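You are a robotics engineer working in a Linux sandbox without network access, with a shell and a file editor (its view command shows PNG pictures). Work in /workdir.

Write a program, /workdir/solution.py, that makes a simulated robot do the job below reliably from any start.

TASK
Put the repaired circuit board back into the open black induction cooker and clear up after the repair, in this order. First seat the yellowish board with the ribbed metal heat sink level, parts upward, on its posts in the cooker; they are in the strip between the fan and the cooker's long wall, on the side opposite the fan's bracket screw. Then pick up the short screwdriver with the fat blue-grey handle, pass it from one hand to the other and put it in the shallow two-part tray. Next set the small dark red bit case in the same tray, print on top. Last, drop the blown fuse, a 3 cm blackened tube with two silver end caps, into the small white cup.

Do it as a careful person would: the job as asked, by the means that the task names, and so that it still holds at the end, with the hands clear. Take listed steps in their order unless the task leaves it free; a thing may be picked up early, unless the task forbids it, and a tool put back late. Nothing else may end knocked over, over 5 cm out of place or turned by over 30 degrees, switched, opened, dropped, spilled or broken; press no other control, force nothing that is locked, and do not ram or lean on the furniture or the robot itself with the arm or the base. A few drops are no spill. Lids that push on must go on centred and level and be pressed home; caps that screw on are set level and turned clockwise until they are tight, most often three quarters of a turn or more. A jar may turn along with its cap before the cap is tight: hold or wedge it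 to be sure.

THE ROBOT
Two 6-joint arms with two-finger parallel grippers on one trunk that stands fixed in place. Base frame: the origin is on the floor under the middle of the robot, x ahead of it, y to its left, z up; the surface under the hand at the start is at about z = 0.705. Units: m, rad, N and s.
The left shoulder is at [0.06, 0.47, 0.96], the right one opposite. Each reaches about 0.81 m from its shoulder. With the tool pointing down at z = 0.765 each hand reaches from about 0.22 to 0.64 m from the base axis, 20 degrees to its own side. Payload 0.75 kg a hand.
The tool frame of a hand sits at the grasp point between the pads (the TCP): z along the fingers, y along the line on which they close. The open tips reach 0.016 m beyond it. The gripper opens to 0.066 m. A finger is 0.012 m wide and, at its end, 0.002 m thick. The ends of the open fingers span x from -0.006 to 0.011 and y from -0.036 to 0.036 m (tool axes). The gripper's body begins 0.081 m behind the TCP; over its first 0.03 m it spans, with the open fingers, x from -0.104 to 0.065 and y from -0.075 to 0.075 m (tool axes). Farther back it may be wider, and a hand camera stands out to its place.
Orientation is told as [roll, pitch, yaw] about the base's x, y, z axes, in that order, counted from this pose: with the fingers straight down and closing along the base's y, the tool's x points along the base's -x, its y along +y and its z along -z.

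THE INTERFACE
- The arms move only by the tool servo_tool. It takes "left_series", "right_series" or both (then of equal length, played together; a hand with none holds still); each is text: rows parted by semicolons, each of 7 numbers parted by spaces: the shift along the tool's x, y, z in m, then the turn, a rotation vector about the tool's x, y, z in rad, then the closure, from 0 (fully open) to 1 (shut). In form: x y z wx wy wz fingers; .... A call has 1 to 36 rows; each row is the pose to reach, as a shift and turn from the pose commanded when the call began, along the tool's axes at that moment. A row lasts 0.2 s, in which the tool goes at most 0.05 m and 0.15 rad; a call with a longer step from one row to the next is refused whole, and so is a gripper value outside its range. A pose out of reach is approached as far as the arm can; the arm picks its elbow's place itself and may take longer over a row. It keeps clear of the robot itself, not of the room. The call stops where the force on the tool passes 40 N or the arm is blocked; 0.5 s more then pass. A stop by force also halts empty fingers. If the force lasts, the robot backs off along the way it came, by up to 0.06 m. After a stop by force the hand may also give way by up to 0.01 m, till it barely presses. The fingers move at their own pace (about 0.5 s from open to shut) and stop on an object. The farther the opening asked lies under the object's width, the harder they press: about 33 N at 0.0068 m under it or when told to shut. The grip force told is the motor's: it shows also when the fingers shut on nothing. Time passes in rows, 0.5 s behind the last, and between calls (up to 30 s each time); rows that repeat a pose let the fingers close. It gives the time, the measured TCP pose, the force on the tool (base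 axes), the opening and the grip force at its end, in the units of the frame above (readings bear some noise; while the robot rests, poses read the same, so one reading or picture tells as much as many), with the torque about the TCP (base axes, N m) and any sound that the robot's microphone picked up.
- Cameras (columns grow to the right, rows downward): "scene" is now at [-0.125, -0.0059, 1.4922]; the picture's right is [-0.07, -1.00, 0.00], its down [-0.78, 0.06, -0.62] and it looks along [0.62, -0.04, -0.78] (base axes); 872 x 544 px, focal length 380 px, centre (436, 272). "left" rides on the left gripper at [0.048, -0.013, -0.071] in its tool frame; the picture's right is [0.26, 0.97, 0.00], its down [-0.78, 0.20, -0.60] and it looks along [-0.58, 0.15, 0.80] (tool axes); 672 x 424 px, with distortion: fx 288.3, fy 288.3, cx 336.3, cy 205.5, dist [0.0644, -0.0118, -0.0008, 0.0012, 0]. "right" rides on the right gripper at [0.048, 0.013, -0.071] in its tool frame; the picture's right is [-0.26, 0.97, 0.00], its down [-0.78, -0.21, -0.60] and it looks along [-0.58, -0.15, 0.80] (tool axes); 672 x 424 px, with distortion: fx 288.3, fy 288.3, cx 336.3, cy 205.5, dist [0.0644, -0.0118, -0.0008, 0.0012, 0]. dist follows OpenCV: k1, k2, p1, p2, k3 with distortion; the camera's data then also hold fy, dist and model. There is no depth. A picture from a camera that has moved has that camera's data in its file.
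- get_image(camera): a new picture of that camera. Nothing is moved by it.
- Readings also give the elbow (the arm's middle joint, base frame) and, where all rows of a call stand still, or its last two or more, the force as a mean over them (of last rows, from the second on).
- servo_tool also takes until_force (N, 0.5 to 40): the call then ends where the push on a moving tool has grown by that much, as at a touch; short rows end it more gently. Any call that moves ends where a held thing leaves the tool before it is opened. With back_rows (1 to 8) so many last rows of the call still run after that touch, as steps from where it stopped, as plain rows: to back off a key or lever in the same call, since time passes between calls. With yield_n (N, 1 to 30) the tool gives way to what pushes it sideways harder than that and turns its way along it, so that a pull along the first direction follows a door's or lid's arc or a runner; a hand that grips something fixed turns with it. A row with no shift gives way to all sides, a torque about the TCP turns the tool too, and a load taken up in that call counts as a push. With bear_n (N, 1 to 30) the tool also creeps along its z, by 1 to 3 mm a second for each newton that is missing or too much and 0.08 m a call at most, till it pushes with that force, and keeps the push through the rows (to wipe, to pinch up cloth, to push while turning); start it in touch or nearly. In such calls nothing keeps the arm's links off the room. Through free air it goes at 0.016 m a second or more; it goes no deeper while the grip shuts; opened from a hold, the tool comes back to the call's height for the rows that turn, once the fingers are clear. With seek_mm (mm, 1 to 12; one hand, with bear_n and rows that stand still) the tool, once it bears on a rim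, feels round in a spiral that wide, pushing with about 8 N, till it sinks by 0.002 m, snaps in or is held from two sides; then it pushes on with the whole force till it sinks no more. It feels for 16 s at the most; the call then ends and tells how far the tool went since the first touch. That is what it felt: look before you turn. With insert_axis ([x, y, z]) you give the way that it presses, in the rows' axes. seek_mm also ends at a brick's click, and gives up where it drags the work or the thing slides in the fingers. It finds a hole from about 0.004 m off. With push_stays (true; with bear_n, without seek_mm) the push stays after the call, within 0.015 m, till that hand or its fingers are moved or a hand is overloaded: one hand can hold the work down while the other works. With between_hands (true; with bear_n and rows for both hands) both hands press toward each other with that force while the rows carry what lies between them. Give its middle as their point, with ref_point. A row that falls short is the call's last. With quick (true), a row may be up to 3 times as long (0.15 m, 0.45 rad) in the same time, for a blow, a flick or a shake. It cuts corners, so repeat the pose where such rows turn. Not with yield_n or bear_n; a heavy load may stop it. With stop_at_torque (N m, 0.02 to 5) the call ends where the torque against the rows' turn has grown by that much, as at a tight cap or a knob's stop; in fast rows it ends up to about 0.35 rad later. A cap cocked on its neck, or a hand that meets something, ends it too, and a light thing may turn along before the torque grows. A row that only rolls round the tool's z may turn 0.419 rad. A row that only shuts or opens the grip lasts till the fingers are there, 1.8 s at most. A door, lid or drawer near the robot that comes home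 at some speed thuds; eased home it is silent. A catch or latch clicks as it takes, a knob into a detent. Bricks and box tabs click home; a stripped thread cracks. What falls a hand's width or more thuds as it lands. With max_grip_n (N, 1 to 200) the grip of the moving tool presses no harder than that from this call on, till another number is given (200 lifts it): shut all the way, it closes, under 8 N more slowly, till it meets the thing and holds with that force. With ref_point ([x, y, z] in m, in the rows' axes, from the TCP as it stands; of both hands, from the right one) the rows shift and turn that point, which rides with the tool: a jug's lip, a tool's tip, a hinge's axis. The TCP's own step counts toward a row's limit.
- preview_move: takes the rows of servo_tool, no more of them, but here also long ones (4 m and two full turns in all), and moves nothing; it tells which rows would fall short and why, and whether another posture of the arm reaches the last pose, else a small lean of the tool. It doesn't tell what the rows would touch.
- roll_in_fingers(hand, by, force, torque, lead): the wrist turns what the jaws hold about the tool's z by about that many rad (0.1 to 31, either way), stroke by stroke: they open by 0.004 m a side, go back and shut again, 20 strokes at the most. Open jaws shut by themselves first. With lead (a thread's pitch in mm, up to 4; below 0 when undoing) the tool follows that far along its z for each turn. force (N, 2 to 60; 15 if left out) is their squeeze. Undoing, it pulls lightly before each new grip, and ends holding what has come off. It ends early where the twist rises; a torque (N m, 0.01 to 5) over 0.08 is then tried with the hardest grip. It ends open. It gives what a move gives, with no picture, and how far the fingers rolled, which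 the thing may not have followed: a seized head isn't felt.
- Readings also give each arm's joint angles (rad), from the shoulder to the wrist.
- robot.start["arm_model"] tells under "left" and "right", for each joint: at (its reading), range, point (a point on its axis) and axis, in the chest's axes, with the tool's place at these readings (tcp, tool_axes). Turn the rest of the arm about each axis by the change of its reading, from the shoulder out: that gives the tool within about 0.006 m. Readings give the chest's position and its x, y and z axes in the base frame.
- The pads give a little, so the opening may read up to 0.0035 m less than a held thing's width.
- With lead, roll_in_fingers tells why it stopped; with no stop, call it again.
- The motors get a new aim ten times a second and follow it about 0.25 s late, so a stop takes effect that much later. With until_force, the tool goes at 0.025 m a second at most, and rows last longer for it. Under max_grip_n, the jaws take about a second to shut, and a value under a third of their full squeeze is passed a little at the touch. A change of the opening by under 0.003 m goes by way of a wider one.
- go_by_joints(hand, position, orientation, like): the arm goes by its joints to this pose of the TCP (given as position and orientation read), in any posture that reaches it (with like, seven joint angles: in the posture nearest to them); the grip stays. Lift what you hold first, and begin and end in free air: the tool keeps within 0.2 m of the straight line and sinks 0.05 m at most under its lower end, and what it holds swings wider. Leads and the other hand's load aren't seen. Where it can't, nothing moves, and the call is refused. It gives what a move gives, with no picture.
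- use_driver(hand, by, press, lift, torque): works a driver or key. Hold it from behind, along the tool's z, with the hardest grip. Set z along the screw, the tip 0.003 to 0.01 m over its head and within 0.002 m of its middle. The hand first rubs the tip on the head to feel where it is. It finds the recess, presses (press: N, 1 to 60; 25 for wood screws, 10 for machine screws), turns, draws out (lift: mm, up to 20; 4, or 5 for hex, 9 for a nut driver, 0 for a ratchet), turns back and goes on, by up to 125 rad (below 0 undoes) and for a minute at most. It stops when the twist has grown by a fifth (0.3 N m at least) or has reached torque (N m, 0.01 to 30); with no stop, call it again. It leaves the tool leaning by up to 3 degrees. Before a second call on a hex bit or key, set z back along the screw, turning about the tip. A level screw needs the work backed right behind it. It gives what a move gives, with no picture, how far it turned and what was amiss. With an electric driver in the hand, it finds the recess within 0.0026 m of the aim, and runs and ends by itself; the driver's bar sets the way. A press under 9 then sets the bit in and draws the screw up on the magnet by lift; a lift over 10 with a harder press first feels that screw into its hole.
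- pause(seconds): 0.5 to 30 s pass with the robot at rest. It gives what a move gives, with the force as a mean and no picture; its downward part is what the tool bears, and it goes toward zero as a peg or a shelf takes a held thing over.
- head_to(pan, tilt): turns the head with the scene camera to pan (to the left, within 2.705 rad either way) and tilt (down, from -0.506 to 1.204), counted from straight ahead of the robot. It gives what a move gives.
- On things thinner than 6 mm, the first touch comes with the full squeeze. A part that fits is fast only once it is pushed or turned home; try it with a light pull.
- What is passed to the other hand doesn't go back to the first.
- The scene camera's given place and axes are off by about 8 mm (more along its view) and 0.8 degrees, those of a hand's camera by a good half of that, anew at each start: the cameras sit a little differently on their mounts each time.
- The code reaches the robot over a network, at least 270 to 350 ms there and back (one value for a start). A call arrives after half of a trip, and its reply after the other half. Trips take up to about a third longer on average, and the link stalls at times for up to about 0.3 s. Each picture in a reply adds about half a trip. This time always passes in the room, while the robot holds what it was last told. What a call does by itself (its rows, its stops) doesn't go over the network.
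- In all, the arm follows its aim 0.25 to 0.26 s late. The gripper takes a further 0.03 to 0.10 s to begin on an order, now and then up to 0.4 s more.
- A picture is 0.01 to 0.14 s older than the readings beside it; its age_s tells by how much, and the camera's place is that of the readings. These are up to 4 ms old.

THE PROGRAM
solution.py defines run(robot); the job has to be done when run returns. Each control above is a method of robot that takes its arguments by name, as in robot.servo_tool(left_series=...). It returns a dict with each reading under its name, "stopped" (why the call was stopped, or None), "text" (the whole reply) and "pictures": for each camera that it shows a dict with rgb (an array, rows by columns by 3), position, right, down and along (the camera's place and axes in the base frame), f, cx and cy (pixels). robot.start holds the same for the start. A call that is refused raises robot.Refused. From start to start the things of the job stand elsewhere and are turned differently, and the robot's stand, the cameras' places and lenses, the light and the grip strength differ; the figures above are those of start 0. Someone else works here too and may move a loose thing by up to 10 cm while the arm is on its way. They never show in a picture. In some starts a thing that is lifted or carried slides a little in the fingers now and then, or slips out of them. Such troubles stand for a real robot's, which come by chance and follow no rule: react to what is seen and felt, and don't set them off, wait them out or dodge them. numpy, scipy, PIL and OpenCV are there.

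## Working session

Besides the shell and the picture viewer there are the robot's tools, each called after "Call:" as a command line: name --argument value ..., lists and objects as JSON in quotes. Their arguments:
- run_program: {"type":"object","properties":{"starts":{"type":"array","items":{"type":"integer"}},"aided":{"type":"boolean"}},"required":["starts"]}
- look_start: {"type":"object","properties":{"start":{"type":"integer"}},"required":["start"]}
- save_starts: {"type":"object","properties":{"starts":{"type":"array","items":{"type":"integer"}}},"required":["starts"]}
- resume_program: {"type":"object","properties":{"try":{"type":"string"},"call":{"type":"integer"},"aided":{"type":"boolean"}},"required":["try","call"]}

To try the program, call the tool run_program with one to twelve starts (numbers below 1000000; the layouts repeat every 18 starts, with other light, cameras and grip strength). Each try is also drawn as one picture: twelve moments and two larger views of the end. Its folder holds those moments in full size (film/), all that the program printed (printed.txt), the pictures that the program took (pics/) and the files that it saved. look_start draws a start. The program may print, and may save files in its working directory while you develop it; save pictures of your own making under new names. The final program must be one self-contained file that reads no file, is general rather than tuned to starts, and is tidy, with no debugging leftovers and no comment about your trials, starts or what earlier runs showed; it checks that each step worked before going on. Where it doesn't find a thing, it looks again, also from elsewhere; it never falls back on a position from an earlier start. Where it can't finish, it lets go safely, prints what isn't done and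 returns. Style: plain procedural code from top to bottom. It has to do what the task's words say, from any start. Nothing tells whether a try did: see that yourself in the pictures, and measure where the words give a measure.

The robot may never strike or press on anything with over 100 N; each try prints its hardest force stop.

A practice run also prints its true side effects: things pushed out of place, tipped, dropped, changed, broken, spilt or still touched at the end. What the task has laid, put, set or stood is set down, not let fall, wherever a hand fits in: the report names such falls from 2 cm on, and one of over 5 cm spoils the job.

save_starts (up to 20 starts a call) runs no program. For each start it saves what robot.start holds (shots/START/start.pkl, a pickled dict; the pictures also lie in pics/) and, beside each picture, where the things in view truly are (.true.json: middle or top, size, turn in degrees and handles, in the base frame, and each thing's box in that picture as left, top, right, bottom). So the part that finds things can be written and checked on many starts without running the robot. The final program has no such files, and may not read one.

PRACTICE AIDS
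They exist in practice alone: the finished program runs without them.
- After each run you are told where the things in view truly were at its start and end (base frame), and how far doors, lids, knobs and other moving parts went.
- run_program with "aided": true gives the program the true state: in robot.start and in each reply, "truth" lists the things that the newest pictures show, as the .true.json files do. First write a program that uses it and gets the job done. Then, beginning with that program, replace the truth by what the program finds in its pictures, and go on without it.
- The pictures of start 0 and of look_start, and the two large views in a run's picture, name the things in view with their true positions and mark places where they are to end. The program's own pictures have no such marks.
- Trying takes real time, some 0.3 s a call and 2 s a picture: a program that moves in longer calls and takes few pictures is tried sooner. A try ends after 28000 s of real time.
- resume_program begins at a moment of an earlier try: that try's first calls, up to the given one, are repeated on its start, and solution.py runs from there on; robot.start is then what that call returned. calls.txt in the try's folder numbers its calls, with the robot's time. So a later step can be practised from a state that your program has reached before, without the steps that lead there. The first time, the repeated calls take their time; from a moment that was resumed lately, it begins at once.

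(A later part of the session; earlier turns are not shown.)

```bash
cd /workdir; cat src/e_look.py src/f_hold.py
```

```text
# ---------------------------------------------------------------- looking for things

FOUND, LIKELY = 0.43, 0.3


def get_bearings(job):
    """Find cooker and lamp with the scene camera, then calibrate both arms on the cooker."""
    clear_the_view(job)
    for pan, tilt in [(0.0, 0.95), (0.15, 0.85), (-0.15, 1.05)]:
        take_reading(job, job.robot.head_to(pan=pan, tilt=tilt))
        job.scene = take_view(job)
        score, cooker = fits_near(job, COOKER, [job.scene], shift(0.45, 0.05, BOSS_HEIGHT), 0.2, swing=0.7)[0]
        if score > LIKELY:
            break
    else:
        raise Trouble("the cooker was not found")
    job.lamp = fits_near(job, LAMP, [job.scene], shift(0.7, -0.1, LAMP.level), 0.25)[0][1][:3, 3]
    begin_calibration(job, shift(*cooker[:2, 3], BOSS_HEIGHT) @ turn(z=heading(cooker[:3, 0])))
    for arm in job.arms.values():
        views = []
        for pose in survey_poses(job, arm):
            travel(job, arm, pose)
            views.append(take_view(job, arm))
        for least_score in (14, 6):
            marks = sum(calibrate(job, view, least_score) for view in views)
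        if marks < 10:
            raise Trouble(f"the {arm.name} arm could not be calibrated")
        park(job, arm)


def crossing(sightings, level):
    """Where lines of sight (view, pose) meet, drawn weakly toward a height."""
    rows, targets = [[0, 0, 0.05]], [0.05 * level]
    for view, pose in sightings:
        ray = pose[:3, 3] - view.pose[:3, 3]
        across = np.eye(3) - np.outer(ray, ray) / (ray @ ray)
        rows += list(across)
        targets += list(across @ pose[:3, 3])
    return np.linalg.lstsq(rows, targets, rcond=None)[0]


def sight(job, arm, thing, place, yaws):
    """Look at a place from two sides. Returns the thing's pose if it is near there."""
    distance = 0.17 + 0.6 * thing.radius
    first = look_at(job, arm, place, yaws[0], distance)
    calibrate(job, first)
    score, pose = fits_near(job, thing, [first], shift(*place), 0.12)[0]
    if score < LIKELY:
        return None
    second = look_at(job, arm, pose[:3, 3], yaws[1], distance)
    calibrate(job, second)
    aim_view(first)
    _, again = fits_near(job, thing, [second], pose, 0.03, swing=0.4)[0]
    centre = crossing([(first, pose), (second, again)], place[2])
    if abs(centre[2] - thing.level) < 0.006:
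        centre[2] = thing.level
    score, pose = fits_near(job, thing, [first, second], placed(pose, centre), 0.006, swing=0.2)[0]
    job.views = [first, second]
    return pose if score > FOUND and TABLE_HEIGHT - 0.002 < pose[2, 3] < TABLE_HEIGHT + 0.08 else None


def places_to_look(job, arm, thing):
    """Where the thing may be, likeliest first."""
    if thing.name in job.last_seen:
        yield job.last_seen[thing.name][:3, 3]
    if thing in (TRAY, CASE, CUP):
        plane = shift(job.cooker[0, 3] + 0.06, job.cooker[1, 3] + 0.15 * arm.side, thing.level)
        yield from [pose[:3, 3] for _, pose in fits_near(job, thing, [job.scene], plane, 0.26)[:3]]
    for x, y in [(0, 0.09), (0.08, 0.09), (-0.06, 0), (0.06, -0.08), (-0.04, 0.25), (0.1, 0.25), (0.2, 0.05)]:
        yield np.r_[carry(job.cooker, [x, y * arm.side, 0])[:2], thing.level]


def find(job, arm, thing):
    """Look for the thing until it is found, the second time from other sides."""
    park(job, other(job, arm))
    if not arm.load and arm.closure:
        set_fingers(job, arm, FULL_OPENING)
    for yaws in ([0.1, -1.3 * arm.side], [-0.8 * arm.side, 0.7 * arm.side]):
        for place in places_to_look(job, arm, thing):
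            try:
                pose = sight(job, arm, thing, place, yaws)
            except OutOfReach:
                continue
            if pose is not None:
                job.last_seen[thing.name] = pose
                return pose
    raise Trouble(f"the {thing.name} was not found")


def confirm(job, arm, thing):
    """Look from where the hand is whether the thing is still in its place. Returns its pose afresh."""
    score, pose = fits_near(job, thing, [take_view(job, arm)], job.last_seen[thing.name], 0.008, swing=0.2)[0]
    if score < LIKELY:
        raise Setback(f"the {thing.name} is no longer where it was")
    job.last_seen[thing.name] = pose
    return pose


# ---------------------------------------------------------------- taking hold and letting go

def grip_at(tips, yaw, lean):
    """A hand pose with its fingertips at a point, turned by yaw and leaning about its closing line."""
    return shift(*tips) @ turn(z=yaw) @ DOWN @ turn(y=-lean) @ shift(0, 0, -TIP)


HOVER = 0.045
CASE_GRIPS = [grip_at([0.006 * np.sin(lean), 0, -0.011], yaw, lean)
              for lean in np.arange(5) * 0.12 for yaw in (0, np.pi)]


def workable(job, arm, pose):
    """Whether the hand can come down to this pose from above."""
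    return feasible(job, arm, pose) and feasible(job, arm, raised(pose, HOVER))


def take_hold(job, arm, thing, grip, width, force=200):
    set_fingers(job, arm, 0, force)
    least = max(width - 0.006, 0.0015)
    if not least < arm.opening < width + 0.004:
        raise Setback(f"the {arm.name} hand missed the {thing.name}")
    arm.load = Record(thing=thing, pose=inv(grip), least_opening=least)


def pick(job, arm, thing, grip, width, opening, force=200):
    """Close the hand on a thing, at a grip given in the thing's frame, looking on the way down."""
    pose = job.last_seen[thing.name]
    set_fingers(job, arm, opening)
    travel(job, arm, raised(pose @ grip, HOVER), within=0.006)
    pose = confirm(job, arm, thing)
    move(job, arm, raised(pose @ grip, 0.022), within=0.003, pace=0.012)
    pose = confirm(job, arm, thing)
    move(job, arm, raised(pose @ grip, 0.007), within=0.0013, pace=0.008)
    touch_down(job, arm, pose @ grip)
    take_hold(job, arm, thing, grip, width, force)


def carry_to(job, arm, pose, **options):
    """Bring the held thing to a pose."""
    move(job, arm, pose @ inv(arm.load.pose), **options)


def lift(job, arm, height):
    move(job, arm, raised(where(arm), height), within=0.01, pace=0.01)


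def let_go(job, arm, wider):
    """Open the fingers by so much and draw them back."""
    if arm.load:
        job.last_seen[arm.load.thing.name] = where(arm) @ arm.load.pose
    arm.load = None
    set_fingers(job, arm, arm.opening + wider)
    move(job, arm, where(arm) @ shift(0, 0, -0.025), pace=0.008)
    lift(job, arm, 0.03)


def finger_points(opening):
    """Points along the edges of the fingers' ends, in the tool's axes."""
    edges = np.linspace(FINGER[0][:4], FINGER[0][4:], 15)[:11].reshape(-1, 3) + [0, opening / 2, 0]
    return np.r_[edges, edges * [1, -1, 1]]


# ---------------------------------------------------------------- room on the bench and in the tray

CELL = 0.001
TRAY_FLOOR = -0.019


def clutter(views, plane, half, background):
    """Which cells round a pose's origin differ from the colour that most background cells have."""
    grid = plane_grid(plane, half, CELL)
    odd, shown = np.zeros((2, *grid.shape[:2]))
    for view in views:
        seen, picture = visible(view, grid), tones(sample(view.image, project(view, grid)))
        if (seen & background).any():
            change = picture - np.median(picture[seen & background], axis=0)
            odd += seen & ((change[..., 0] < -0.55) | (change[..., 2] > 0.7))
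            shown += seen
    return odd > 0.4 * np.maximum(shown, 1)


def room_map(free):
    """For each cell the distance to the nearest one that is not free; negative inside those."""
    inside, outside = [cv2.distanceTransform(np.uint8(cells), cv2.DIST_L2, 5) for cells in (free, ~free)]
    return (inside - outside) * CELL


def room_at(room, points):
    cells = np.clip(np.round(points[..., :2] / CELL).astype(int) + len(room) // 2, 0, len(room) - 1)
    return room[cells[..., 1], cells[..., 0]]


def survey_tray(job, arm):
    """Find the tray, and map the room between its walls and beside what lies in or over it."""
    tray = find(job, arm, TRAY)
    x, y, _ = np.moveaxis(abs(plane_grid(np.eye(4), 0.11, CELL)), 2, 0)
    inside = (0.002 < x) & (x < 0.072) & (y < 0.046)
    taken = clutter(job.views, tray @ shift(0, 0, -0.003), 0.11, inside) & inside
    taken = cv2.morphologyEx(np.uint8(taken), cv2.MORPH_OPEN, np.ones((2, 2))) > 0
    job.tray_room = room_map(inside), room_map(~taken)


def tray_way(job, arm, thing, grips, side):
    """The best way to lay a thing in one part of the tray: its merit, its pose in the tray's frame, the grip."""
    def merits(spots, points):
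        points = spots[:, None] + points
        return np.minimum(room_at(walls, points).min(1), 0.007), np.minimum(room_at(others, points).min(1), 0.006)

    tray, (walls, others) = job.last_seen[TRAY.name], job.tray_room
    fingers = finger_points(np.ptp(thing.points[:, 1]) + 0.004)
    filled = np.concatenate([thing.points * [share, 1, 0] for share in np.linspace(0, 1, 9)])
    footprint = np.unique(np.round(filled / 0.002), axis=0) * 0.002
    spots = box(side * np.arange(17, 58, 2), np.arange(-24, 25, 2), [0])
    rolls = np.arange(-4, 5) * 0.15 if thing is SCREWDRIVER else [0]
    ways = []
    for yaw in np.arange(36) * np.pi / 18:
        body = np.array(merits(spots, carry(turn(z=yaw), footprint)))
        best = [k for k in np.argsort(-2 * body[0] - body[1] - room_at(walls, spots) / 50)[:80] if body[0, k] > 0]
        for grip, roll, pitch in product(grips, rolls, [0, 0.15, -0.15]) if best else ():
            pose = turn(z=yaw) @ turn(y=pitch) @ turn(x=roll)
            ends = carry(pose @ grip, fingers)
            height = TRAY_FLOOR - min(carry(pose, thing.points)[:, 2].min(), ends[:, 2].min() - 0.001)
            from_walls, from_others = np.minimum(body[:, best], merits(spots[best], ends[ends[:, 2] + height < 0.004]))
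            merit = 2 * from_walls + from_others - 0.012 * tilt_of(pose @ grip @ DOWN)**2 - 0.008 * roll**2
            pose = shift(*spots[best][merit.argmax(), :2], height) @ pose
            gap = min(lamp_gap(job, raised(tray @ pose @ grip, HOVER)), 0.045)
            ways.append((merit.max() + 0.06 * gap - 0.03 * abs(pitch), pose, grip))
    ways.sort(key=lambda way: -way[0])
    return next((way for way in ways if workable(job, arm, tray @ way[1] @ way[2])), (-1, None, None))


def tray_place(job, arm, thing, grips):
    """Where in the tray to lay a thing, and by which grip; the screwdriver leaves a part for the case."""
    ways = []
    for side in (1, -1):
        merit, place, grip = tray_way(job, arm, thing, grips, side)
        if thing is SCREWDRIVER:
            merit += max(tray_way(job, arm, CASE, CASE_GRIPS[:6], -side)[0], -0.1)
        ways.append((merit, place, grip))
    _, place, grip = max(ways, key=lambda way: way[0])
    if place is None:
        raise OutOfReach(f"the {arm.name} hand cannot reach the tray")
    return place, grip


def lay_in_tray(job, arm):
    """Set the held thing down in the tray, which is sought again if it has been moved."""
    thing = arm.load.thing
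    for _ in range(4):
        place, _ = tray_place(job, arm, thing, [inv(arm.load.pose)])
        travel(job, arm, raised(job.last_seen[TRAY.name] @ place, HOVER) @ inv(arm.load.pose), within=0.006)
        try:
            goal = confirm(job, arm, TRAY) @ place
        except Setback:
            survey_tray(job, arm)
            continue
        carry_to(job, arm, raised(goal, 0.028), within=0.002, pace=0.012)
        take_view(job, arm, True)
        carry_to(job, arm, raised(goal, 0.006), within=0.0015, pace=0.008)
        touch_down(job, arm, raised(goal, -0.001) @ inv(arm.load.pose))
        take_view(job, arm)
        let_go(job, arm, 0.008)
        take_view(job, arm)
        return
    raise Trouble("the tray does not stay in place")
```

```bash
cd /workdir; cat src/g_steps.py src/h_run.py; cat dev/full.py dev/hook.py dev/mk.sh dev/ed.py
```

```text
# ---------------------------------------------------------------- the steps
# Each step looks first. It returns True if its thing is in place, and otherwise has one go at it.

# The board on its posts, in the cooker's frame, with the heat sink toward the fan's end.
SEAT = shift(0.0855, -0.072, -0.0184) @ turn(z=-np.pi / 2)


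def board_grip(job, pose, seat):
    """An arm and a grip on the middle capacitor that serve both where the board is and on its posts."""
    ways = []
    for lean, arm in product(np.arange(0.1, 0.8, 0.05), job.arms.values()):
        grip = grip_at([0.0276, -0.017, 0.013], np.pi / 2, lean)
        if workable(job, arm, pose @ grip) and workable(job, arm, seat @ grip):
            ways.append((lean + strain(arm, pose @ grip) + strain(arm, seat @ grip), arm, grip))
    if not ways:
        raise OutOfReach("the board is out of reach")
    return min(ways, key=lambda way: way[0])[1:]


def feel_board(job, arm):
    """Measure how the board lies in the hand."""
    take_reading(job, job.robot.pause(seconds=0.5))
    score, pose = judge(BOARD, [take_view(job, arm, of_load=True)], where(arm) @ arm.load.pose, [0.003] * 3 + [0.05] * 3, DARK)
    if score > LIKELY:
        arm.load.pose = inv(where(arm)) @ pose


def seat_board(job):
    pose = find(job, job.board_arm, BOARD)
    seat = job.cooker @ SEAT
    miss = step_to(seat, pose)
    if (abs(miss) < [0.006, 0.006, 0.003, 0.04, 0.025, 0.06]).all():
        return True
    arm, grip = board_grip(job, pose, seat)
    job.board_arm = arm
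    park(job, other(job, arm))
    pick(job, arm, BOARD, grip, 0.026, 0.036)
    lift(job, arm, max(seat[2, 3] + 0.05 - pose[2, 3], 0.015))
    for height, within in [(0.05, 0.003), (0.036, 0.0015), (0.02, 0.0012), (0.006, 0.0012)]:
        carry_to(job, arm, raised(seat, height), within=within, pace=0.008)
        feel_board(job, arm)
    touch_down(job, arm, raised(seat, -0.002) @ inv(arm.load.pose))
    let_go(job, arm, 0.008)
    return False


def handover_pose(job, grip):
    """Where the screwdriver is passed on: the left hand's pose, and the right one's for this grip."""
    left, right = job.arms["left"], job.arms["right"]
    for yaw, x, z in product([0.15, 0.35, -0.05, 0.55], [0.37, 0.33, 0.41], [0.825, 0.85]):
        pose = shift(x, 0.02, z) @ turn(z=yaw)
        giver, taker = pose @ turn(x=-1.15) @ inv(left.load.pose), pose @ turn(x=1.15) @ grip
        if all(feasible(job, arm, hand @ shift(0, 0, -back), lowest=0.775)
               for arm, hand in ((left, giver), (right, taker)) for back in (0, 0.07)):
            return giver, taker
    raise OutOfReach("the hands cannot meet")


def hand_over(job, grip):
    left, right = job.arms["left"], job.arms["right"]
    giver, taker = handover_pose(job, grip)
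    set_fingers(job, right, 0.04)
    travel(job, left, giver, within=0.003)
    travel(job, right, taker @ shift(0, 0, -0.09), within=0.006)
    for back in (0.04, 0):
        take_view(job, right, True), take_view(job, left, True)
        taker = where(left) @ left.load.pose @ turn(x=2.3) @ grip
        move(job, right, taker @ shift(0, 0, -back), within=0.0015 + back / 20, pace=0.01)
    take_hold(job, right, SCREWDRIVER, grip, 0.02)
    left.load = None
    set_fingers(job, left, 0.036)
    move(job, left, where(left) @ shift(0, 0, -0.08), within=0.01, pace=0.012)
    take_view(job, right, True)
    park(job, left)


def stow_screwdriver(job):
    left, right = job.arms["left"], job.arms["right"]
    if job.passed:
        return in_tray(job, find(job, right, SCREWDRIVER)[:3, 3])
    survey_tray(job, right)
    grips = [grip_at([-0.024 + 0.009 * np.sin(lean), 0, -0.009], 0, lean) for lean in np.arange(4) * 0.15]
    _, second_grip = tray_place(job, right, SCREWDRIVER, grips)
    pose = find(job, left, SCREWDRIVER)
    pick(job, left, SCREWDRIVER, grip_at([0.006, 0, -0.006], 0, 0), 0.016, 0.032)
    take_view(job, left)
    carry_to(job, left, raised(pose @ shift(0.012, 0, 0), 0.006), pace=0.004)
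    lift(job, left, 0.07)
    take_view(job, left)
    hand_over(job, second_grip)
    job.passed = True
    lay_in_tray(job, right)
    return False


def stow_case(job):
    arm = job.arms["right"]
    pose = find(job, arm, CASE)
    if in_tray(job, pose[:3, 3]):
        return True
    survey_tray(job, arm)
    _, grip = tray_place(job, arm, CASE, [grip for grip in CASE_GRIPS if workable(job, arm, pose @ grip)])
    pick(job, arm, CASE, grip, 0.03, 0.042)
    lift(job, arm, 0.06)
    take_view(job, arm)
    lay_in_tray(job, arm)
    return False


def cup_pose(job, arm):
    """The hand's pose that holds the fuse lowest in the cup, clear of its wall."""
    cup = job.last_seen[CUP.name][:3, 3]
    points = np.r_[finger_points(0.011), carry(arm.load.pose, np.concatenate(FUSE.shapes))]
    ways = []
    for yaw, forward, sideways in product(np.arange(-5, 3) * 0.3, np.arange(8) * 0.1, [0, 0.15, 0.3]):
        axes = hand_axes(yaw * arm.side, forward, sideways * arm.side)
        for depth in np.arange(0.025, -0.015, -0.005):
            turned = carry(axes, points) - [0, 0, depth]
            low = turned[turned[:, 2] < 0.003]
            middle = (low.min(0) + low.max(0)) / 2 * [1, 1, 0]
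            if (norm((low - middle)[:, :2], axis=1) < 0.023 + 0.14 * low[:, 2]).all():
                pose = placed(axes, cup - middle - [0, 0, depth])
                if workable(job, arm, pose):
                    ways.append((depth - 0.01 * (forward**2 + sideways**2) - 0.001 * abs(yaw + 0.6), pose))
                break
    if not ways:
        raise OutOfReach("the cup is out of reach")
    return max(ways, key=lambda way: way[0])[1]


def bin_fuse(job):
    arm = job.arms["left"]
    find(job, arm, CUP)
    pose = find(job, arm, FUSE)
    along = 0.004 * np.sign(pose[2, 0]) if abs(pose[2, 0]) > 0.12 else 0
    grips = [grip_at([along, 0, -0.0035], yaw, lean) for lean in (0, 0.15, -0.15, 0.3) for yaw in (0, np.pi)]
    grip = min((grip for grip in grips if workable(job, arm, pose @ grip)),
               key=lambda grip: abs(joints_for(arm, pose @ grip)[5]))
    pick(job, arm, FUSE, grip, 0.006, 0.015, force=15)
    take_view(job, arm)
    lift(job, arm, 0.075)
    take_view(job, arm)
    travel(job, arm, raised(cup_pose(job, arm), 0.06), within=0.005)
    confirm(job, arm, CUP)
    goal = cup_pose(job, arm)
    move(job, arm, raised(goal, 0.04), within=0.002)
    move(job, arm, goal, within=0.002, pace=0.008)
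    take_view(job, arm)
    let_go(job, arm, 0.008)
    take_view(job, arm)
    set_fingers(job, arm, FULL_OPENING)
    for yaw in (-2.7, -1.3, 0):
        look_at(job, arm, job.last_seen[CUP.name][:3, 3] - [0, 0, 0.03], yaw, 0.17)
    return True


# ---------------------------------------------------------------- the job

STEPS = [(seat_board, "seating the board"), (stow_screwdriver, "passing the screwdriver into the tray"),
         (stow_case, "setting the bit case in the tray"), (bin_fuse, "dropping the fuse into the cup")]


def see_through(job, step):
    """Repeat a step until it finds its work done."""
    for _ in range(6):
        try:
            if step(job):
                return
        except Setback as setback:
            print(f"Starting the step again: {setback}.")
            for arm in job.arms.values():
                if not arm.load and where(arm)[2, 3] < 0.8:
                    let_go(job, arm, 0.006)
    raise Trouble("it did not work in six goes")


def run(robot):
    job = set_up(robot)
    job.board_arm, job.passed = job.arms["right"], False
    get_bearings(job)
    for step, name in STEPS:
        see_through(job, step)
    for arm in job.arms.values():
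        park(job, arm)
_run, _see, _take_hold, _tray_place = run, see_through, take_hold, tray_place
T0 = _time.time()
def see_through(job, step):
    print('== %s v%d %.0fs cpu %.0f' % (step.__name__, len(DEV.views), _time.time() - T0, _time.process_time())); _see(job, step)
def take_hold(job, arm, thing, grip, width, force=200):
    try: _take_hold(job, arm, thing, grip, width, force)
    finally: print(' hold', arm.name[0], thing.name, 'v%d open %.1f' % (len(DEV.views), arm.opening * 1e3))
def tray_place(job, arm, thing, grips):
    W = _tray_place(job, arm, thing, grips); p, g = W; DEV.notes.append(('place', thing.name, job.tray_room, p, g))
    print(' place', '%.0f %.0f %.0f yaw %.0f roll %.2f pitch %.2f lean %.2f' % (*p[:3, 3] * 1e3, np.degrees(heading(p[:3, 0])), np.arcsin(p[2, 1]), np.arcsin(p[2, 0]), tilt_of(g @ DOWN))); return W
def run(robot):
    DEV.loud = 1
    try: _run(robot); take_view(DEV.job)
    except Trouble as e: print('TROUBLE', e); _print('TROUBLE', e); take_view(DEV.job)
    except Exception:
        import traceback; print(traceback.format_exc()); _print('CRASH', traceback.format_exc()[-300:])
    finally: keep(); print('%.0fs cpu %.0f' % (_time.time() - T0, _time.process_time()))


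# ======================= dev hooks
import pickle as _pk, time as _time
DEV = Record(views=[], moves=[], truth={}, job=None, notes=[], calls=0, reads=[], t=0, was={}, inhand={})
_print, _out = print, open('dev.txt', 'w')
def print(*a): _print(*a, file=_out, flush=True)
_take_reading = take_reading
def take_reading(job, r):
    _take_reading(job, r); DEV.t = r['time']
    DEV.reads.append((r['time'], len(DEV.views), {h: (a.q.copy(), r[h + '_ft_force'], r[h + '_wrist_torque'], r[h + '_opening'], r[h + '_grasp_force']) for h, a in job.arms.items()}, r['stopped']))
    for line in r['text'].split('\n'):
        if any(w in line.lower() for w in ('sound', 'heard', 'thud', 'click')): print('  SOUND t%.0f' % DEV.t, line[:120])
def watch(job, v):
    held = {NAMES[n][0]: h for h, (n, p) in v.held.items()}
    for n, t in v.truth.items():
        if 'centre' not in t or n in ('stiff wire offcut', 'capacitor'): continue
        c = np.array(t['centre']); w = DEV.was.get(n)
        if n in held:
            a = job.arms[held[n]]; P = job.cooker @ inv(true_cooker()) @ shift(*c); name = a.load.thing.name
            mine = where(a) @ a.load.pose @ shift(0, 0, -NAMES[name][1])
            print('  held', held[n][0], name, 'v%d' % v.n, 'true-mine (tool) %.1f %.1f %.1f' % tuple((P - mine)[:3, 3] @ where(a)[:3, :3] * 1e3), 'yaw %.0f/%.0f tilt %.0f/%.0f' % (t['yaw'], np.degrees(heading(mine[:3, 0])), t['tilt'], np.degrees(tilt_of(mine))))
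            DEV.was[n] = None; continue
        if w is not None and (norm(c - w[0]) > 0.0035 or abs((t.get('yaw', 0) - w[1] + 180) % 360 - 180) > 6) and 'lead' not in n and 'cord' not in n:
            print('  MOVED', n, 'v%d-%d' % (w[2], v.n), (c - w[0]).round(3), 'yaw %.0f' % (t.get('yaw', 0) - w[1]), 'tilt', t.get('tilt'))
        DEV.was[n] = (c, t.get('yaw', 0), v.n)
def _truth(r):
    for t in (r.get('truth') or []): DEV.truth[t['name']] = t
_take_view, _follow, _set_up = take_view, follow, set_up
def set_up(robot):
    DEV.job = _set_up(robot); _truth(robot.start)
    get = robot.get_image
    def get_image(**k):
        r = get(**k); _truth(r); DEV.now = {t['name']: t for t in (r.get('truth') or [])}; return r
    try: robot.get_image = get_image
    except Exception as e: print('no hook', e)
    return DEV.job
def take_view(job, arm=None, of_load=False):
    v = _take_view(job, arm, of_load); v.load_solids = v.loads; v.t = DEV.t; v.n = len(DEV.views); v.truth = dict(getattr(DEV, 'now', {}))
    v.held = {h: (a.load.thing.name, a.load.pose.copy()) for h, a in job.arms.items() if a.load}; v.errors = {h: a.error.copy() for h, a in job.arms.items()}; v.cooker = job.cooker
    v.state = {h: (a.q.copy(), a.opening) for h, a in job.arms.items()}
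    v.jpg = cv2.imencode('.jpg', np.uint8(v.image)[:, :, ::-1], [cv2.IMWRITE_JPEG_QUALITY, 98, cv2.IMWRITE_JPEG_SAMPLING_FACTOR, cv2.IMWRITE_JPEG_SAMPLING_FACTOR_444])[1]
    DEV.views.append(v)
    try: watch(job, v)
    except Exception as e: print('watch failed', repr(e))
    return v
def follow(job, arm, path, free=True):
    q = arm.q.copy(); s = _follow(job, arm, path, free)
    DEV.moves.append((arm.name, len(path), q, path[-1], arm.q.copy(), joint_angles(arm, arm.command), arm.sag.copy(), s, len(DEV.views)))
    if s: print('stop: v%d' % len(DEV.views), s[:110], arm.q.round(2))
    return s
def keep():
    vs = [{k: (x.name if k == 'arm' and x else x) for k, x in vars(v).items() if k not in ('image', 'hands')} for v in DEV.views]
    j = DEV.job
    for a in j.arms.values(): a.load = None
    _pk.dump(dict(views=vs, moves=DEV.moves, reads=DEV.reads, truth=DEV.truth, arms=j.arms, cooker=j.cooker, lamp=j.lamp, notes=DEV.notes, last=j.last_seen, true=true_cooker()), open('log.pkl', 'wb'))
NAMES = {'board': ('cooker circuit board', -0.0117), 'screwdriver': ('stubby screwdriver', 0), 'fuse': ('blackened fuse', 0), 'bit case': ('dark red bit case', 0.008), 'tray': ('sorting tray', 0.011), 'cup': ('parts washing cup', 0.025)}
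def true_cooker():
    T = DEV.truth
    if not hasattr(DEV, 'ck'):
        c = np.array(T['induction cooker base']['centre']) if 'induction cooker base' in T else DEV.job.cooker[:3, 3]
        DEV.ck = shift(0.4026 + round((c[0] - 0.4) / 0.05) * 0.05, 0.084 + round((c[1] - 0.084) / 0.05) * 0.05, 0.735) @ turn(z=np.radians(2))
    return DEV.ck
def versus(thing, pose):
    n, dz = NAMES[thing.name]; t = getattr(DEV, 'now', {}).get(n)
    if not t or pose is None: return '[?]'
    P = DEV.job.cooker @ inv(true_cooker()) @ shift(*t['centre']) @ turn(z=np.radians(t['yaw'])) @ shift(0, 0, dz)
    s = 360 / thing.symmetry if thing.symmetry else 1e-9
    return '[%.1f %.1f %.1f %.0f t%d]' % (*((pose - P)[:3, 3] * 1e3), (np.degrees(heading(pose[:3, 0]) - heading(P[:3, 0])) + s / 2) % s - s / 2, t['tilt'])
def mm(six): return '(%.1f %.1f %.1f|%.1f %.1f %.1f)' % (*(six[:3] * 1e3), *np.degrees(six[3:]))
_fits_near = fits_near
def fits_near(job, thing, views, plane, reach, swing=np.pi):
    F = _fits_near(job, thing, views, plane, reach, swing)
    DEV.notes.append(('fit', thing.name, [v.n for v in views], plane, reach, F, [v.pose for v in views]))
    if thing.name in NAMES and getattr(DEV, 'loud', 0): print(' fit', thing.name, [v.n for v in views], *['%.2f' % f[0] for f in F[:2]], versus(thing, F[0][1]))
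    return F
#!/bin/bash
cd /workdir; cat src/[a-y]_*.py dev/hook.py $1 > solution.py; python -c "import ast;ast.parse(open('/workdir/solution.py').read())"
def sub(f,a,b,n=1):
    f='/workdir/'+f; s=open(f).read(); assert s.count(a)>=1,(f,a); open(f,'w').write(s.replace(a,b) if n==0 else s.replace(a,b,n))
def cut(f,a,b,new):
    f='/workdir/'+f; s=open(f).read(); i=s.index(a); j=s.index(b,i+1) if b else len(s); open(f,'w').write(s[:i]+new+s[j:])
```

View /workdir/start0/pics/000_scene.png

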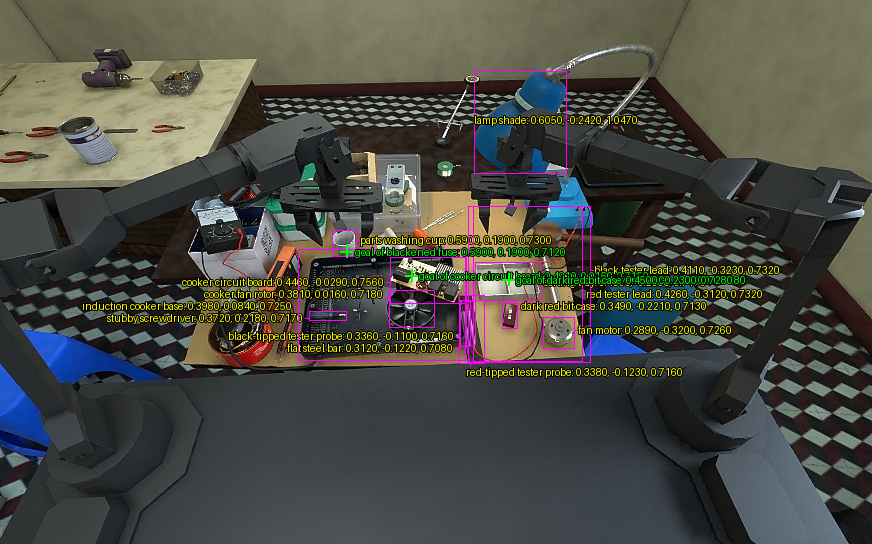

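```bash
cd /workdir; ls; ls runs | tail -30; ls dev; cat dev/ld.py dev/s3.py dev/names.py dev/p1.py dev/f1.py; du -sh runs shots
```

```text
dev
pics
runs
shots
solution.py
src
start0
003_start2
004_start2
005_start1
005_start13
005_start14
006_start0
007_start0
007_start8
008_start29
008_start35
008_start4
008_start49
008_start6
008_start8
009_start0
009_start8
010_start0
010_start8
011_start108
011_start112
011_start114
011_start116
011_start119
011_start125
012_start108
012_start112
012_start114
012_start116
012_start119
012_start125
L.pkl
a1.py
a2.py
a3.py
a4.py
a5.py
a6.py
base.py
c1.py
c2.py
c3.py
c4.py
c5.py
c6.py
cal_start0.pkl
cal_start29.pkl
cal_start4.pkl
cal_start49.pkl
cal_start8.pkl
ed.py
exp1.py
exp2.py
f1.py
f2.py
f3.py
f4.py
f5.py
f6.py
f7.py
f8.py
f9.py
feat.pkl
fits.pkl
full.py
h1.py
hook.py
l1.py
l2.py
ld.py
m0.png
m1.png
m1.py
map0.pkl
map1.pkl
mk.sh
mont.py
names.py
p1.py
p2.py
p3.py
plan1.py
plan2.py
pnp.py
pnp_start0.pkl
pnp_start29.pkl
pnp_start4.pkl
pnp_start49.pkl
pnp_start8.pkl
s2.py
s3.py
sfm.pkl
sfm.py
sfm2.py
show.py
t1.py
t10.py
t2.py
t20.py
t21.py
t3.py
t4.py
t5.py
t6.py
t7.py
t8.py
t9.py
tab.py
tools.py
tour_solution.py
v.png
v1.png
v2.png
import glob,pickle,sys,os,time
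exec(''.join(open(f).read() for f in sorted(glob.glob('/workdir/src/[a-y]_*.py'))))
np.set_printoptions(precision=2,suppress=True,linewidth=200)
def load(run):
    d=pickle.load(open(glob.glob(f'/workdir/runs/{run}/log.pkl')[0],'rb'))
    job=Record(robot=None,arms=d['arms'],cooker=d['cooker'],lamp=d['lamp'],sightings=[]); V=[]
    for v in d['views']:
        v=Record(**v); v.arm=job.arms[v.arm] if v.arm else None; v.image=np.float32(cv2.imdecode(v.jpg,1)[:,:,::-1]); v.tag=getattr(v,'tag',''); V.append(v)
        if isinstance(getattr(v,'loads',{}),dict): v.held=getattr(v,'loads',{}); v.loads=[]
    return job,V,d
def reaim(job,v):
    v.hands=[(job.arms[h],q,o) for h,(q,o) in v.state.items()]
    aim_view(v)
def bgr(v,g=1): return np.ascontiguousarray(np.uint8(255*(np.clip(v.image if hasattr(v,'image') else v,0,255)/255)**g)[:,:,::-1])
def tile(ims,cols,path='/workdir/dev/v.png',scale=1):
    ims=list(ims); H=max(i.shape[0] for i in ims); W=max(i.shape[1] for i in ims)
    ims=[cv2.copyMakeBorder(i,0,H-i.shape[0],0,W-i.shape[1],0) for i in ims]
    while len(ims)%cols: ims.append(0*ims[0])
    out=np.vstack([np.hstack(ims[i:i+cols]) for i in range(0,len(ims),cols)])
    cv2.imwrite(path,cv2.resize(out,None,fx=scale,fy=scale,interpolation=cv2.INTER_AREA if scale<1 else cv2.INTER_CUBIC))
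def label(im,t): cv2.putText(im,str(t),(3,16),0,0.55,(0,255,255),2); return im
def loadcal(name):
    d=pickle.load(open(f'/workdir/dev/cal_{name}.pkl','rb'))
    job=Record(robot=None,arms=d['arms'],cooker=d['cooker'],lamp=d['lamp'],sightings=[]); V=[]
    for v in d['views']:
        v=Record(**v); v.arm=job.arms[v.arm] if v.arm else None; v.image=np.float32(cv2.imdecode(v.jpg,1)[:,:,::-1]); v.tag=getattr(v,'tag',''); v.loads=[]; reaim(job,v); V.append(v)
    return job,V,d
def rect(v,pose,hx,hy,cell,g=0.7,grid=0.01):
    xs=np.arange(-hx,hx,cell); ys=np.arange(hy,-hy,-cell); x,y=np.meshgrid(xs,ys)
    im=bgr(cv2.remap(v.image,np.float32(project(v,carry(pose,np.dstack([x,y,0*x])))),None,cv2.INTER_CUBIC),g)
    if grid:
        for a in np.arange(-20,21)*grid:
            if abs(a)<hx: cv2.putText(im,'%d'%round(a*1e3),(int((a+hx)/cell)-8,im.shape[0]-3),0,0.35,(0,255,255))
            for b in np.arange(-20,21)*grid:
                if abs(a)<hx and abs(b)<hy: cv2.drawMarker(im,(int(round((a+hx)/cell)),int(round((hy-b)/cell))),(0,255,0),cv2.MARKER_CROSS,3)
    return im
def tpose(job,d,n,dz=0):
    t=d['truth'][n]; return job.cooker@inv(d['true'])@shift(*t['centre'])@turn(z=np.radians(t['yaw']))@shift(0,0,dz)
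exec(open('/workdir/dev/ld.py').read())
# usage: s3.py cols crop(x0,y0,x1,y1) scale run:idx,idx ...
cols=int(sys.argv[1]); x0,y0,x1,y1=eval(sys.argv[2]); sc=float(sys.argv[3]); ims=[]
for a in sys.argv[4:]:
    r,idx=a.split(':'); job,V,d=load(r)
    ims+=[label(cv2.resize(bgr(V[k],0.8)[y0:y1,x0:x1],None,fx=sc,fy=sc,interpolation=cv2.INTER_CUBIC if sc>1 else cv2.INTER_AREA),'%s %d'%(r.split('start')[1],k)) for k in eval(idx+',') if k<len(V)]
tile(ims,cols)
"""undefined global names and call arity check"""
import ast,builtins,sys,glob,symtable
src=open(sys.argv[1]).read() if len(sys.argv)>1 else ''.join(open(f).read() for f in sorted(glob.glob('/workdir/src/[a-y]_*.py')))
top=symtable.symtable(src,'s','exec'); G={s.get_name() for s in top.get_symbols() if s.is_assigned() or s.is_imported() or s.is_namespace()}; used=set()
def walk(t):
    for s in t.get_symbols():
        if s.is_referenced() and (s.is_global() or t is top):
            used.add(s.get_name())
            if s.get_name() not in G and not hasattr(builtins,s.get_name()): print('undefined',s.get_name(),'in',t.get_name())
    for c in t.get_children(): walk(c)
walk(top); print('unused:',sorted(G-used-{'run'}))
tree=ast.parse(src); F={n.name:n for n in tree.body if isinstance(n,ast.FunctionDef)}
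for n in ast.walk(tree):
    if isinstance(n,ast.Call) and isinstance(n.func,ast.Name) and n.func.id in F and not any(isinstance(a,ast.Starred) for a in n.args):
        a=F[n.func.id].args; names=[x.arg for x in a.args]; kw=[k.arg for k in n.keywords if k.arg]
        if (len(n.args)>len(names) and not a.vararg) or any(k not in names+[x.arg for x in a.kwonlyargs] for k in kw if not a.kwarg) or any(x not in kw for x in names[len(n.args):len(names)-len(a.defaults)]): print('arity',n.func.id,n.lineno)
print('long lines:',[i+1 for i,l in enumerate(src.split('\n')) if len(l)>120][:20])
exec(open('/workdir/dev/ld.py').read())
import json
job,V,d=load('010_start0'); L,R=job.arms['left'],job.arms['right']; job.last_seen={}
x,y,_=np.moveaxis(abs(plane_grid(np.eye(4),0.11,CELL)),2,0); inside=(0.002<x)&(x<0.072)&(y<0.046)
for s in eval(sys.argv[1]):
    T={}
    for f in glob.glob(f'/workdir/shots/{s}/pics/*.true.json'):
        for t in json.load(open(f))['things']: T[t['name']]=t
    c=np.array(T['cooker circuit board']['centre'])-[0.048,-0.113,0]; job.lamp=np.r_[c[:2]+[0.207+float(sys.argv[2]),-0.305],1.001]
    P=lambda n,dz: shift(*T[n]['centre'])@shift(0,0,dz)@turn(z=np.radians(T[n]['yaw']))
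    job.last_seen={'tray':P('sorting tray',0.011),'cup':P('parts washing cup',0.025)}; t=time.time(); o='%2d'%s; job.tray_room=room_map(inside),room_map(x<1)
    def show(th,p,g,op):
        pts=np.r_[carry(p,th.points),[q for q in carry(p@g,finger_points(op)) if q[2]<0.004]]
        return ' | %3.0f %3.0f %3.0f yaw %4.0f roll %5.2f pitch %5.2f lean %.2f room %.0f lamp %.0f'%(*p[:3,3]*1e3,np.degrees(heading((job.last_seen['tray']@p)[:3,0])),np.arcsin(p[2,1]),np.arcsin(p[2,0]),tilt_of(g@DOWN),1e3*room_at(job.tray_room[0],pts).min(),1e3*lamp_gap(job,raised(job.last_seen['tray']@p@g,HOVER)))
    try:
        job.cooker=shift(c[0]+.0046,c[1],.735)@turn(z=.035); b=P('cooker circuit board',-.0117); a,g=board_grip(job,b,job.cooker@SEAT); o+=' %s %.2f el %.2f %.2f'%(a.name[0],tilt_of(g@DOWN),joints_for(a,b@g)[2],joints_for(a,job.cooker@SEAT@g)[2])
        grips=[grip_at([-0.024+0.009*np.sin(l),0,-0.009],0,l) for l in np.arange(4)*0.15]
        p,g=tray_place(job,R,SCREWDRIVER,grips); o+=show(SCREWDRIVER,p,g,0.024)
        job.tray_room=room_map(inside),room_map(plane_grid(np.eye(4),0.11,CELL)[...,0]*p[0,3]<0)
        L.load=Record(pose=inv(grip_at([0.006,0,-0.006],0,0))); handover_pose(job,g)
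        pose=P('dark red bit case',0.008)
        p,g=tray_place(job,R,CASE,[g for g in CASE_GRIPS if workable(job,R,pose@g)]); o+=show(CASE,p,g,0.034)
        L.load=Record(pose=inv(grip_at([-0.004,0,-0.0035],0,0))); q=cup_pose(job,L); o+=' | cup %.0f lean %.2f el %.2f'%(1e3*(q[2,3]-0.755),tilt_of(q@DOWN),joints_for(L,q)[2])
    except Trouble as e: o+=' '+str(e)
    print(o,'%.0fs'%(time.time()-t),flush=True)
exec(open('/workdir/dev/ld.py').read())
def draw(v,thing,pose,col=(0,255,0),im=None,sc=1):
    im=cv2.resize(bgr(v,0.8),None,fx=sc,fy=sc,interpolation=cv2.INTER_CUBIC) if im is None else im
    for p in thing.shapes[:thing.sharp]: cv2.polylines(im,[cv2.convexHull(np.int32(((project(v,carry(pose,p))+0.5)*sc-0.5)*16))],True,col,1,cv2.LINE_AA,4)
    return im
NM={'board':('cooker circuit board',-0.0075),'screwdriver':('stubby screwdriver',0.004),'fuse':('blackened fuse',0.004),'bit case':('dark red bit case',0.012),'tray':('sorting tray',0.015),'cup':('parts washing cup',0.029)}
def tp(job,d,th): return tpose(job,d,*NM[th.name])
def err(th,a,b):
    e=np.r_[(b[:3,3]-a[:3,3])*1e3,np.degrees(heading(b[:3,0])-heading(a[:3,0]))]
    s=360/th.symmetry if th.symmetry else 1e-9; e[3]=(e[3]+s/2)%s-s/2; return '[%.1f %.1f %.1f %.1f]'%tuple(e)
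RUNS=('start0','start8','start4','start29','start49')
def crop(v,thing,pose,size=300,ground=DARK,marks=True):
    c=project(v,pose[:3,3]); r=thing.radius*1.3*v.focal[0]/norm(pose[:3,3]-v.pose[:3,3]); sc=size/2/r
    M=np.float32([[sc,0,size/2-sc*c[0]],[0,sc,size/2-sc*c[1]]]); im=cv2.warpAffine(bgr(v,0.75),M,(size,size),flags=cv2.INTER_CUBIC)
    if marks:
        o=outline_of(thing,pose,v,ground)
        if not len(o.points): return im
        add_edges(o,pose,1.5); P,px,cl=o.points,o.pixels,o.clearness; uv=project(v,carry(pose,P))
        for a,b,k in zip(uv,px,cl): cv2.circle(im,tuple(np.int32((M@[*a,1])*16)),12,(0,255,0) if k>0.5 and norm(a-b)<1.2 else (0,0,255),-1,cv2.LINE_AA,4)
    return im
def rpy(P): return '(%.1f %.1f)'%tuple(np.degrees([np.arcsin(P[2,0]),np.arcsin(P[2,1])]))
716M	runs
81M	shots
```

```bash
cd /workdir; cat runs/012_start116/dev.txt | cut -c1-130
```

```text
== seat_board v15 185s cpu 32
 fit board [15] 0.69 0.30 [0.1 0.5 0.5 -0 t0]
 fit board [16] 0.73 [-0.5 0.7 0.6 -1 t0]
 fit board [15, 16] 0.72 [-0.8 0.3 1.4 -1 t0]
 fit board [17] 0.50 [-0.1 0.5 0.3 -1 t0]
 fit board [18] 0.48 [-1.1 -0.2 0.5 -0 t0]
 hold l board v19 open 26.4
  held l board v19 true-mine (tool) 3.5 0.8 4.7 yaw -87/-87 tilt 1/0
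  held l board v20 true-mine (tool) 0.2 1.0 1.7 yaw -88/-88 tilt 1/0
  held l board v21 true-mine (tool) 0.2 1.2 1.6 yaw -88/-88 tilt 1/0
  held l board v22 true-mine (tool) -0.6 0.6 0.8 yaw -88/-88 tilt 0/0
 fit board [23] 0.70 0.31 [0.4 -0.7 0.3 0 t0]
 fit board [24] 0.73 [-0.3 -0.7 0.3 -0 t0]
 fit board [23, 24] 0.77 [-0.2 -0.7 0.8 0 t0]
== stow_screwdriver v25 346s cpu 61
 fit tray [0] 0.67 0.25 [1.1 -9.4 1.6 -0 t0]
 fit tray [25] 0.68 [-3.2 -0.3 2.4 -0 t0]
 fit tray [26] 0.72 [-4.4 0.1 3.6 0 t0]
 fit tray [25, 26] 0.70 [-3.3 -0.1 2.4 -0 t0]
 place -39 2 -8 yaw 110 roll 0.00 pitch 0.00 lean 0.15
 fit screwdriver [27] 0.64 0.40 [1.0 0.7 -1.2 -2 t3]
 fit screwdriver [28] 0.49 [0.7 -1.2 -3.4 -1 t3]
 fit screwdriver [27, 28] 0.56 [0.7 0.6 -0.6 -1 t3]
 fit screwdriver [29] 0.45 [0.6 -0.2 -1.1 -0 t3]
 fit screwdriver [30] 0.45 [0.5 -0.2 -1.1 -0 t3]
 hold l screwdriver v31 open 17.4
  held l screwdriver v31 true-mine (tool) 0.8 0.4 -2.4 yaw -88/-90 tilt 5/3
  held l screwdriver v32 true-mine (tool) -0.2 0.3 -2.5 yaw -89/-91 tilt 2/2
  held l screwdriver v33 true-mine (tool) -1.0 -2.3 0.4 yaw 11/9 tilt 64/66
  held l screwdriver v34 true-mine (tool) -1.1 -1.9 -0.5 yaw 11/9 tilt 64/66
  held l screwdriver v35 true-mine (tool) -0.7 -1.5 -0.3 yaw 11/9 tilt 64/65
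  held l screwdriver v36 true-mine (tool) -0.7 -1.5 -0.3 yaw 11/9 tilt 64/65
 hold r screwdriver v37 open 18.9
  held r screwdriver v37 true-mine (tool) -0.3 1.0 -0.9 yaw 12/9 tilt 64/66
 place -39 2 -8 yaw 110 roll 0.00 pitch 0.00 lean 0.15
  held r screwdriver v38 true-mine (tool) -2.0 -0.1 -1.2 yaw 19/18 tilt 131/0
 fit tray [38] 0.55 [-3.3 1.1 0.1 0 t0]
  held r screwdriver v39 true-mine (tool) -2.6 1.8 -0.9 yaw 19/18 tilt 131/1
  held r screwdriver v40 true-mine (tool) -1.1 0.7 -0.7 yaw 19/18 tilt 131/1
 fit screwdriver [42] 0.57 0.31 [-4.7 -0.8 3.6 -0 t135]
 fit screwdriver [43] 0.56 0.17 [-3.8 -2.2 4.6 -1 t135]
 fit screwdriver [42, 43] 0.59 [-2.1 -0.6 0.2 0 t135]
== stow_case v44 617s cpu 117
 fit bit case [0] 0.72 [3.6 -5.5 -0.8 -2 t0]
 fit bit case [44] 0.80 [-0.2 1.7 -4.6 -0 t0]
 fit bit case [45] 0.69 [-1.5 3.2 -6.5 -0 t0]
 fit bit case [44, 45] 0.73 [-1.1 1.5 -3.1 -0 t0]
 fit tray [46] 0.70 [-3.5 0.4 3.5 -1 t0]
 fit tray [47] 0.68 [-3.1 -0.3 2.9 -1 t0]
 fit tray [46, 47] 0.72 [-3.7 -0.2 3.1 -1 t0]
 place 39 0 -3 yaw 70 roll 0.00 pitch 0.00 lean 0.24
 fit bit case [48] 0.74 [0.1 1.4 -3.6 -0 t0]
 fit bit case [49] 0.68 [0.0 1.3 -3.1 -0 t0]
 hold r bit case v50 open 29.0
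  held r bit case v50 true-mine (tool) 1.7 -0.4 0.9 yaw 17/18 tilt 1/2
 place 39 0 -3 yaw 70 roll 0.00 pitch 0.00 lean 0.24
  held r bit case v51 true-mine (tool) 0.2 1.1 1.3 yaw -22/-21 tilt 0/1
 fit tray [51] 0.31 [-2.8 0.5 0.8 -1 t0]
  held r bit case v52 true-mine (tool) 1.1 1.7 0.3 yaw -22/-22 tilt 0/1
  held r bit case v53 true-mine (tool) 0.6 0.9 1.2 yaw -22/-22 tilt 1/2
 fit bit case [55] 0.62 [-0.8 -0.4 -3.3 0 t0]
 fit bit case [56] 0.59 [-1.4 0.9 -3.7 -0 t0]
 fit bit case [55, 56] 0.59 [-1.9 -0.2 -2.0 0 t0]
== bin_fuse v57 814s cpu 156
 fit cup [0] 0.41 0.25 [5.9 -5.2 0.0 -0 t0]
 fit cup [57] 0.62 0.25 [-2.8 -0.8 3.8 -0 t0]
  MOVED long bolt v57-58 [-0.015  0.028 -0.017] yaw 331 tilt 82
 fit cup [58] 0.69 [-2.9 1.2 5.0 -0 t0]
 fit cup [57, 58] 0.58 [-2.1 -0.6 2.7 0 t0]
 fit fuse [59] 0.57 0.36 [0.3 -0.4 -1.4 -6 t17]
 fit fuse [60] 0.59 [0.5 -0.2 -1.7 -1 t17]
 fit fuse [59, 60] 0.66 [1.0 -0.0 -1.5 0 t17]
 fit fuse [61] 0.35 [4.1 1.0 -1.2 20 t17]
 fit fuse [62] 0.31 [7.5 2.5 -0.7 37 t17]
 hold l fuse v63 open 0.3
Starting the step again: the left hand missed the fuse.
  MOVED long bolt v58-63 [ 0.015 -0.028  0.017] yaw -331 tilt 3
 fit cup [63] 0.62 0.21 [-2.8 -0.7 4.5 0 t0]
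  MOVED long bolt v63-64 [-0.015  0.028 -0.017] yaw 331 tilt 82
 fit cup [64] 0.68 [-2.9 1.2 5.2 0 t0]
 fit cup [63, 64] 0.58 [-2.1 -0.5 3.1 -0 t0]
  MOVED blackened fuse v62-65 [-0.001  0.001  0.   ] yaw 32 tilt 45
 fit fuse [65] 0.68 [-0.4 -0.4 0.9 -2 t45]
 fit fuse [66] 0.58 [-0.3 -0.3 0.5 -0 t45]
 fit fuse [65, 66] 0.72 [0.3 -0.4 -0.5 -3 t45]
 fit fuse [67] 0.65 [-0.2 -0.8 -0.3 -2 t45]
 fit fuse [68] 0.61 [0.7 -0.9 -0.7 -5 t45]
 hold l fuse v69 open 4.5
  held l fuse v69 true-mine (tool) 0.1 0.5 -1.9 yaw -62/-62 tilt 45/10
  held l fuse v70 true-mine (tool) 0.7 0.5 -2.4 yaw -62/-62 tilt 45/9
  held l fuse v71 true-mine (tool) -1.1 1.4 -2.4 yaw -16/-16 tilt 52/33
  MOVED long bolt v64-71 [ 0.015 -0.028  0.017] yaw -331 tilt 3
 fit cup [71] 0.51 [-0.5 -1.3 2.2 0 t0]
  held l fuse v72 true-mine (tool) 2.4 1.0 -1.3 yaw -17/-17 tilt 51/33
  MOVED bridge rectifier v0-74 [ 0.453 -0.235  0.067] yaw 71 tilt 0
  MOVED long bolt v74-75 [-0.015  0.028 -0.017] yaw 331 tilt 82
  MOVED long bolt v75-76 [ 0.015 -0.028  0.017] yaw -331 tilt 3
1082s cpu 192
```

```bash
cd /workdir; python dev/s3.py 3 "(0,0,672,424)" 0.9 012_start116:25,27,29,31,32,35,37,38,40,48,50,51,57,59,61,62,69,72
```

```text
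(no output)
```

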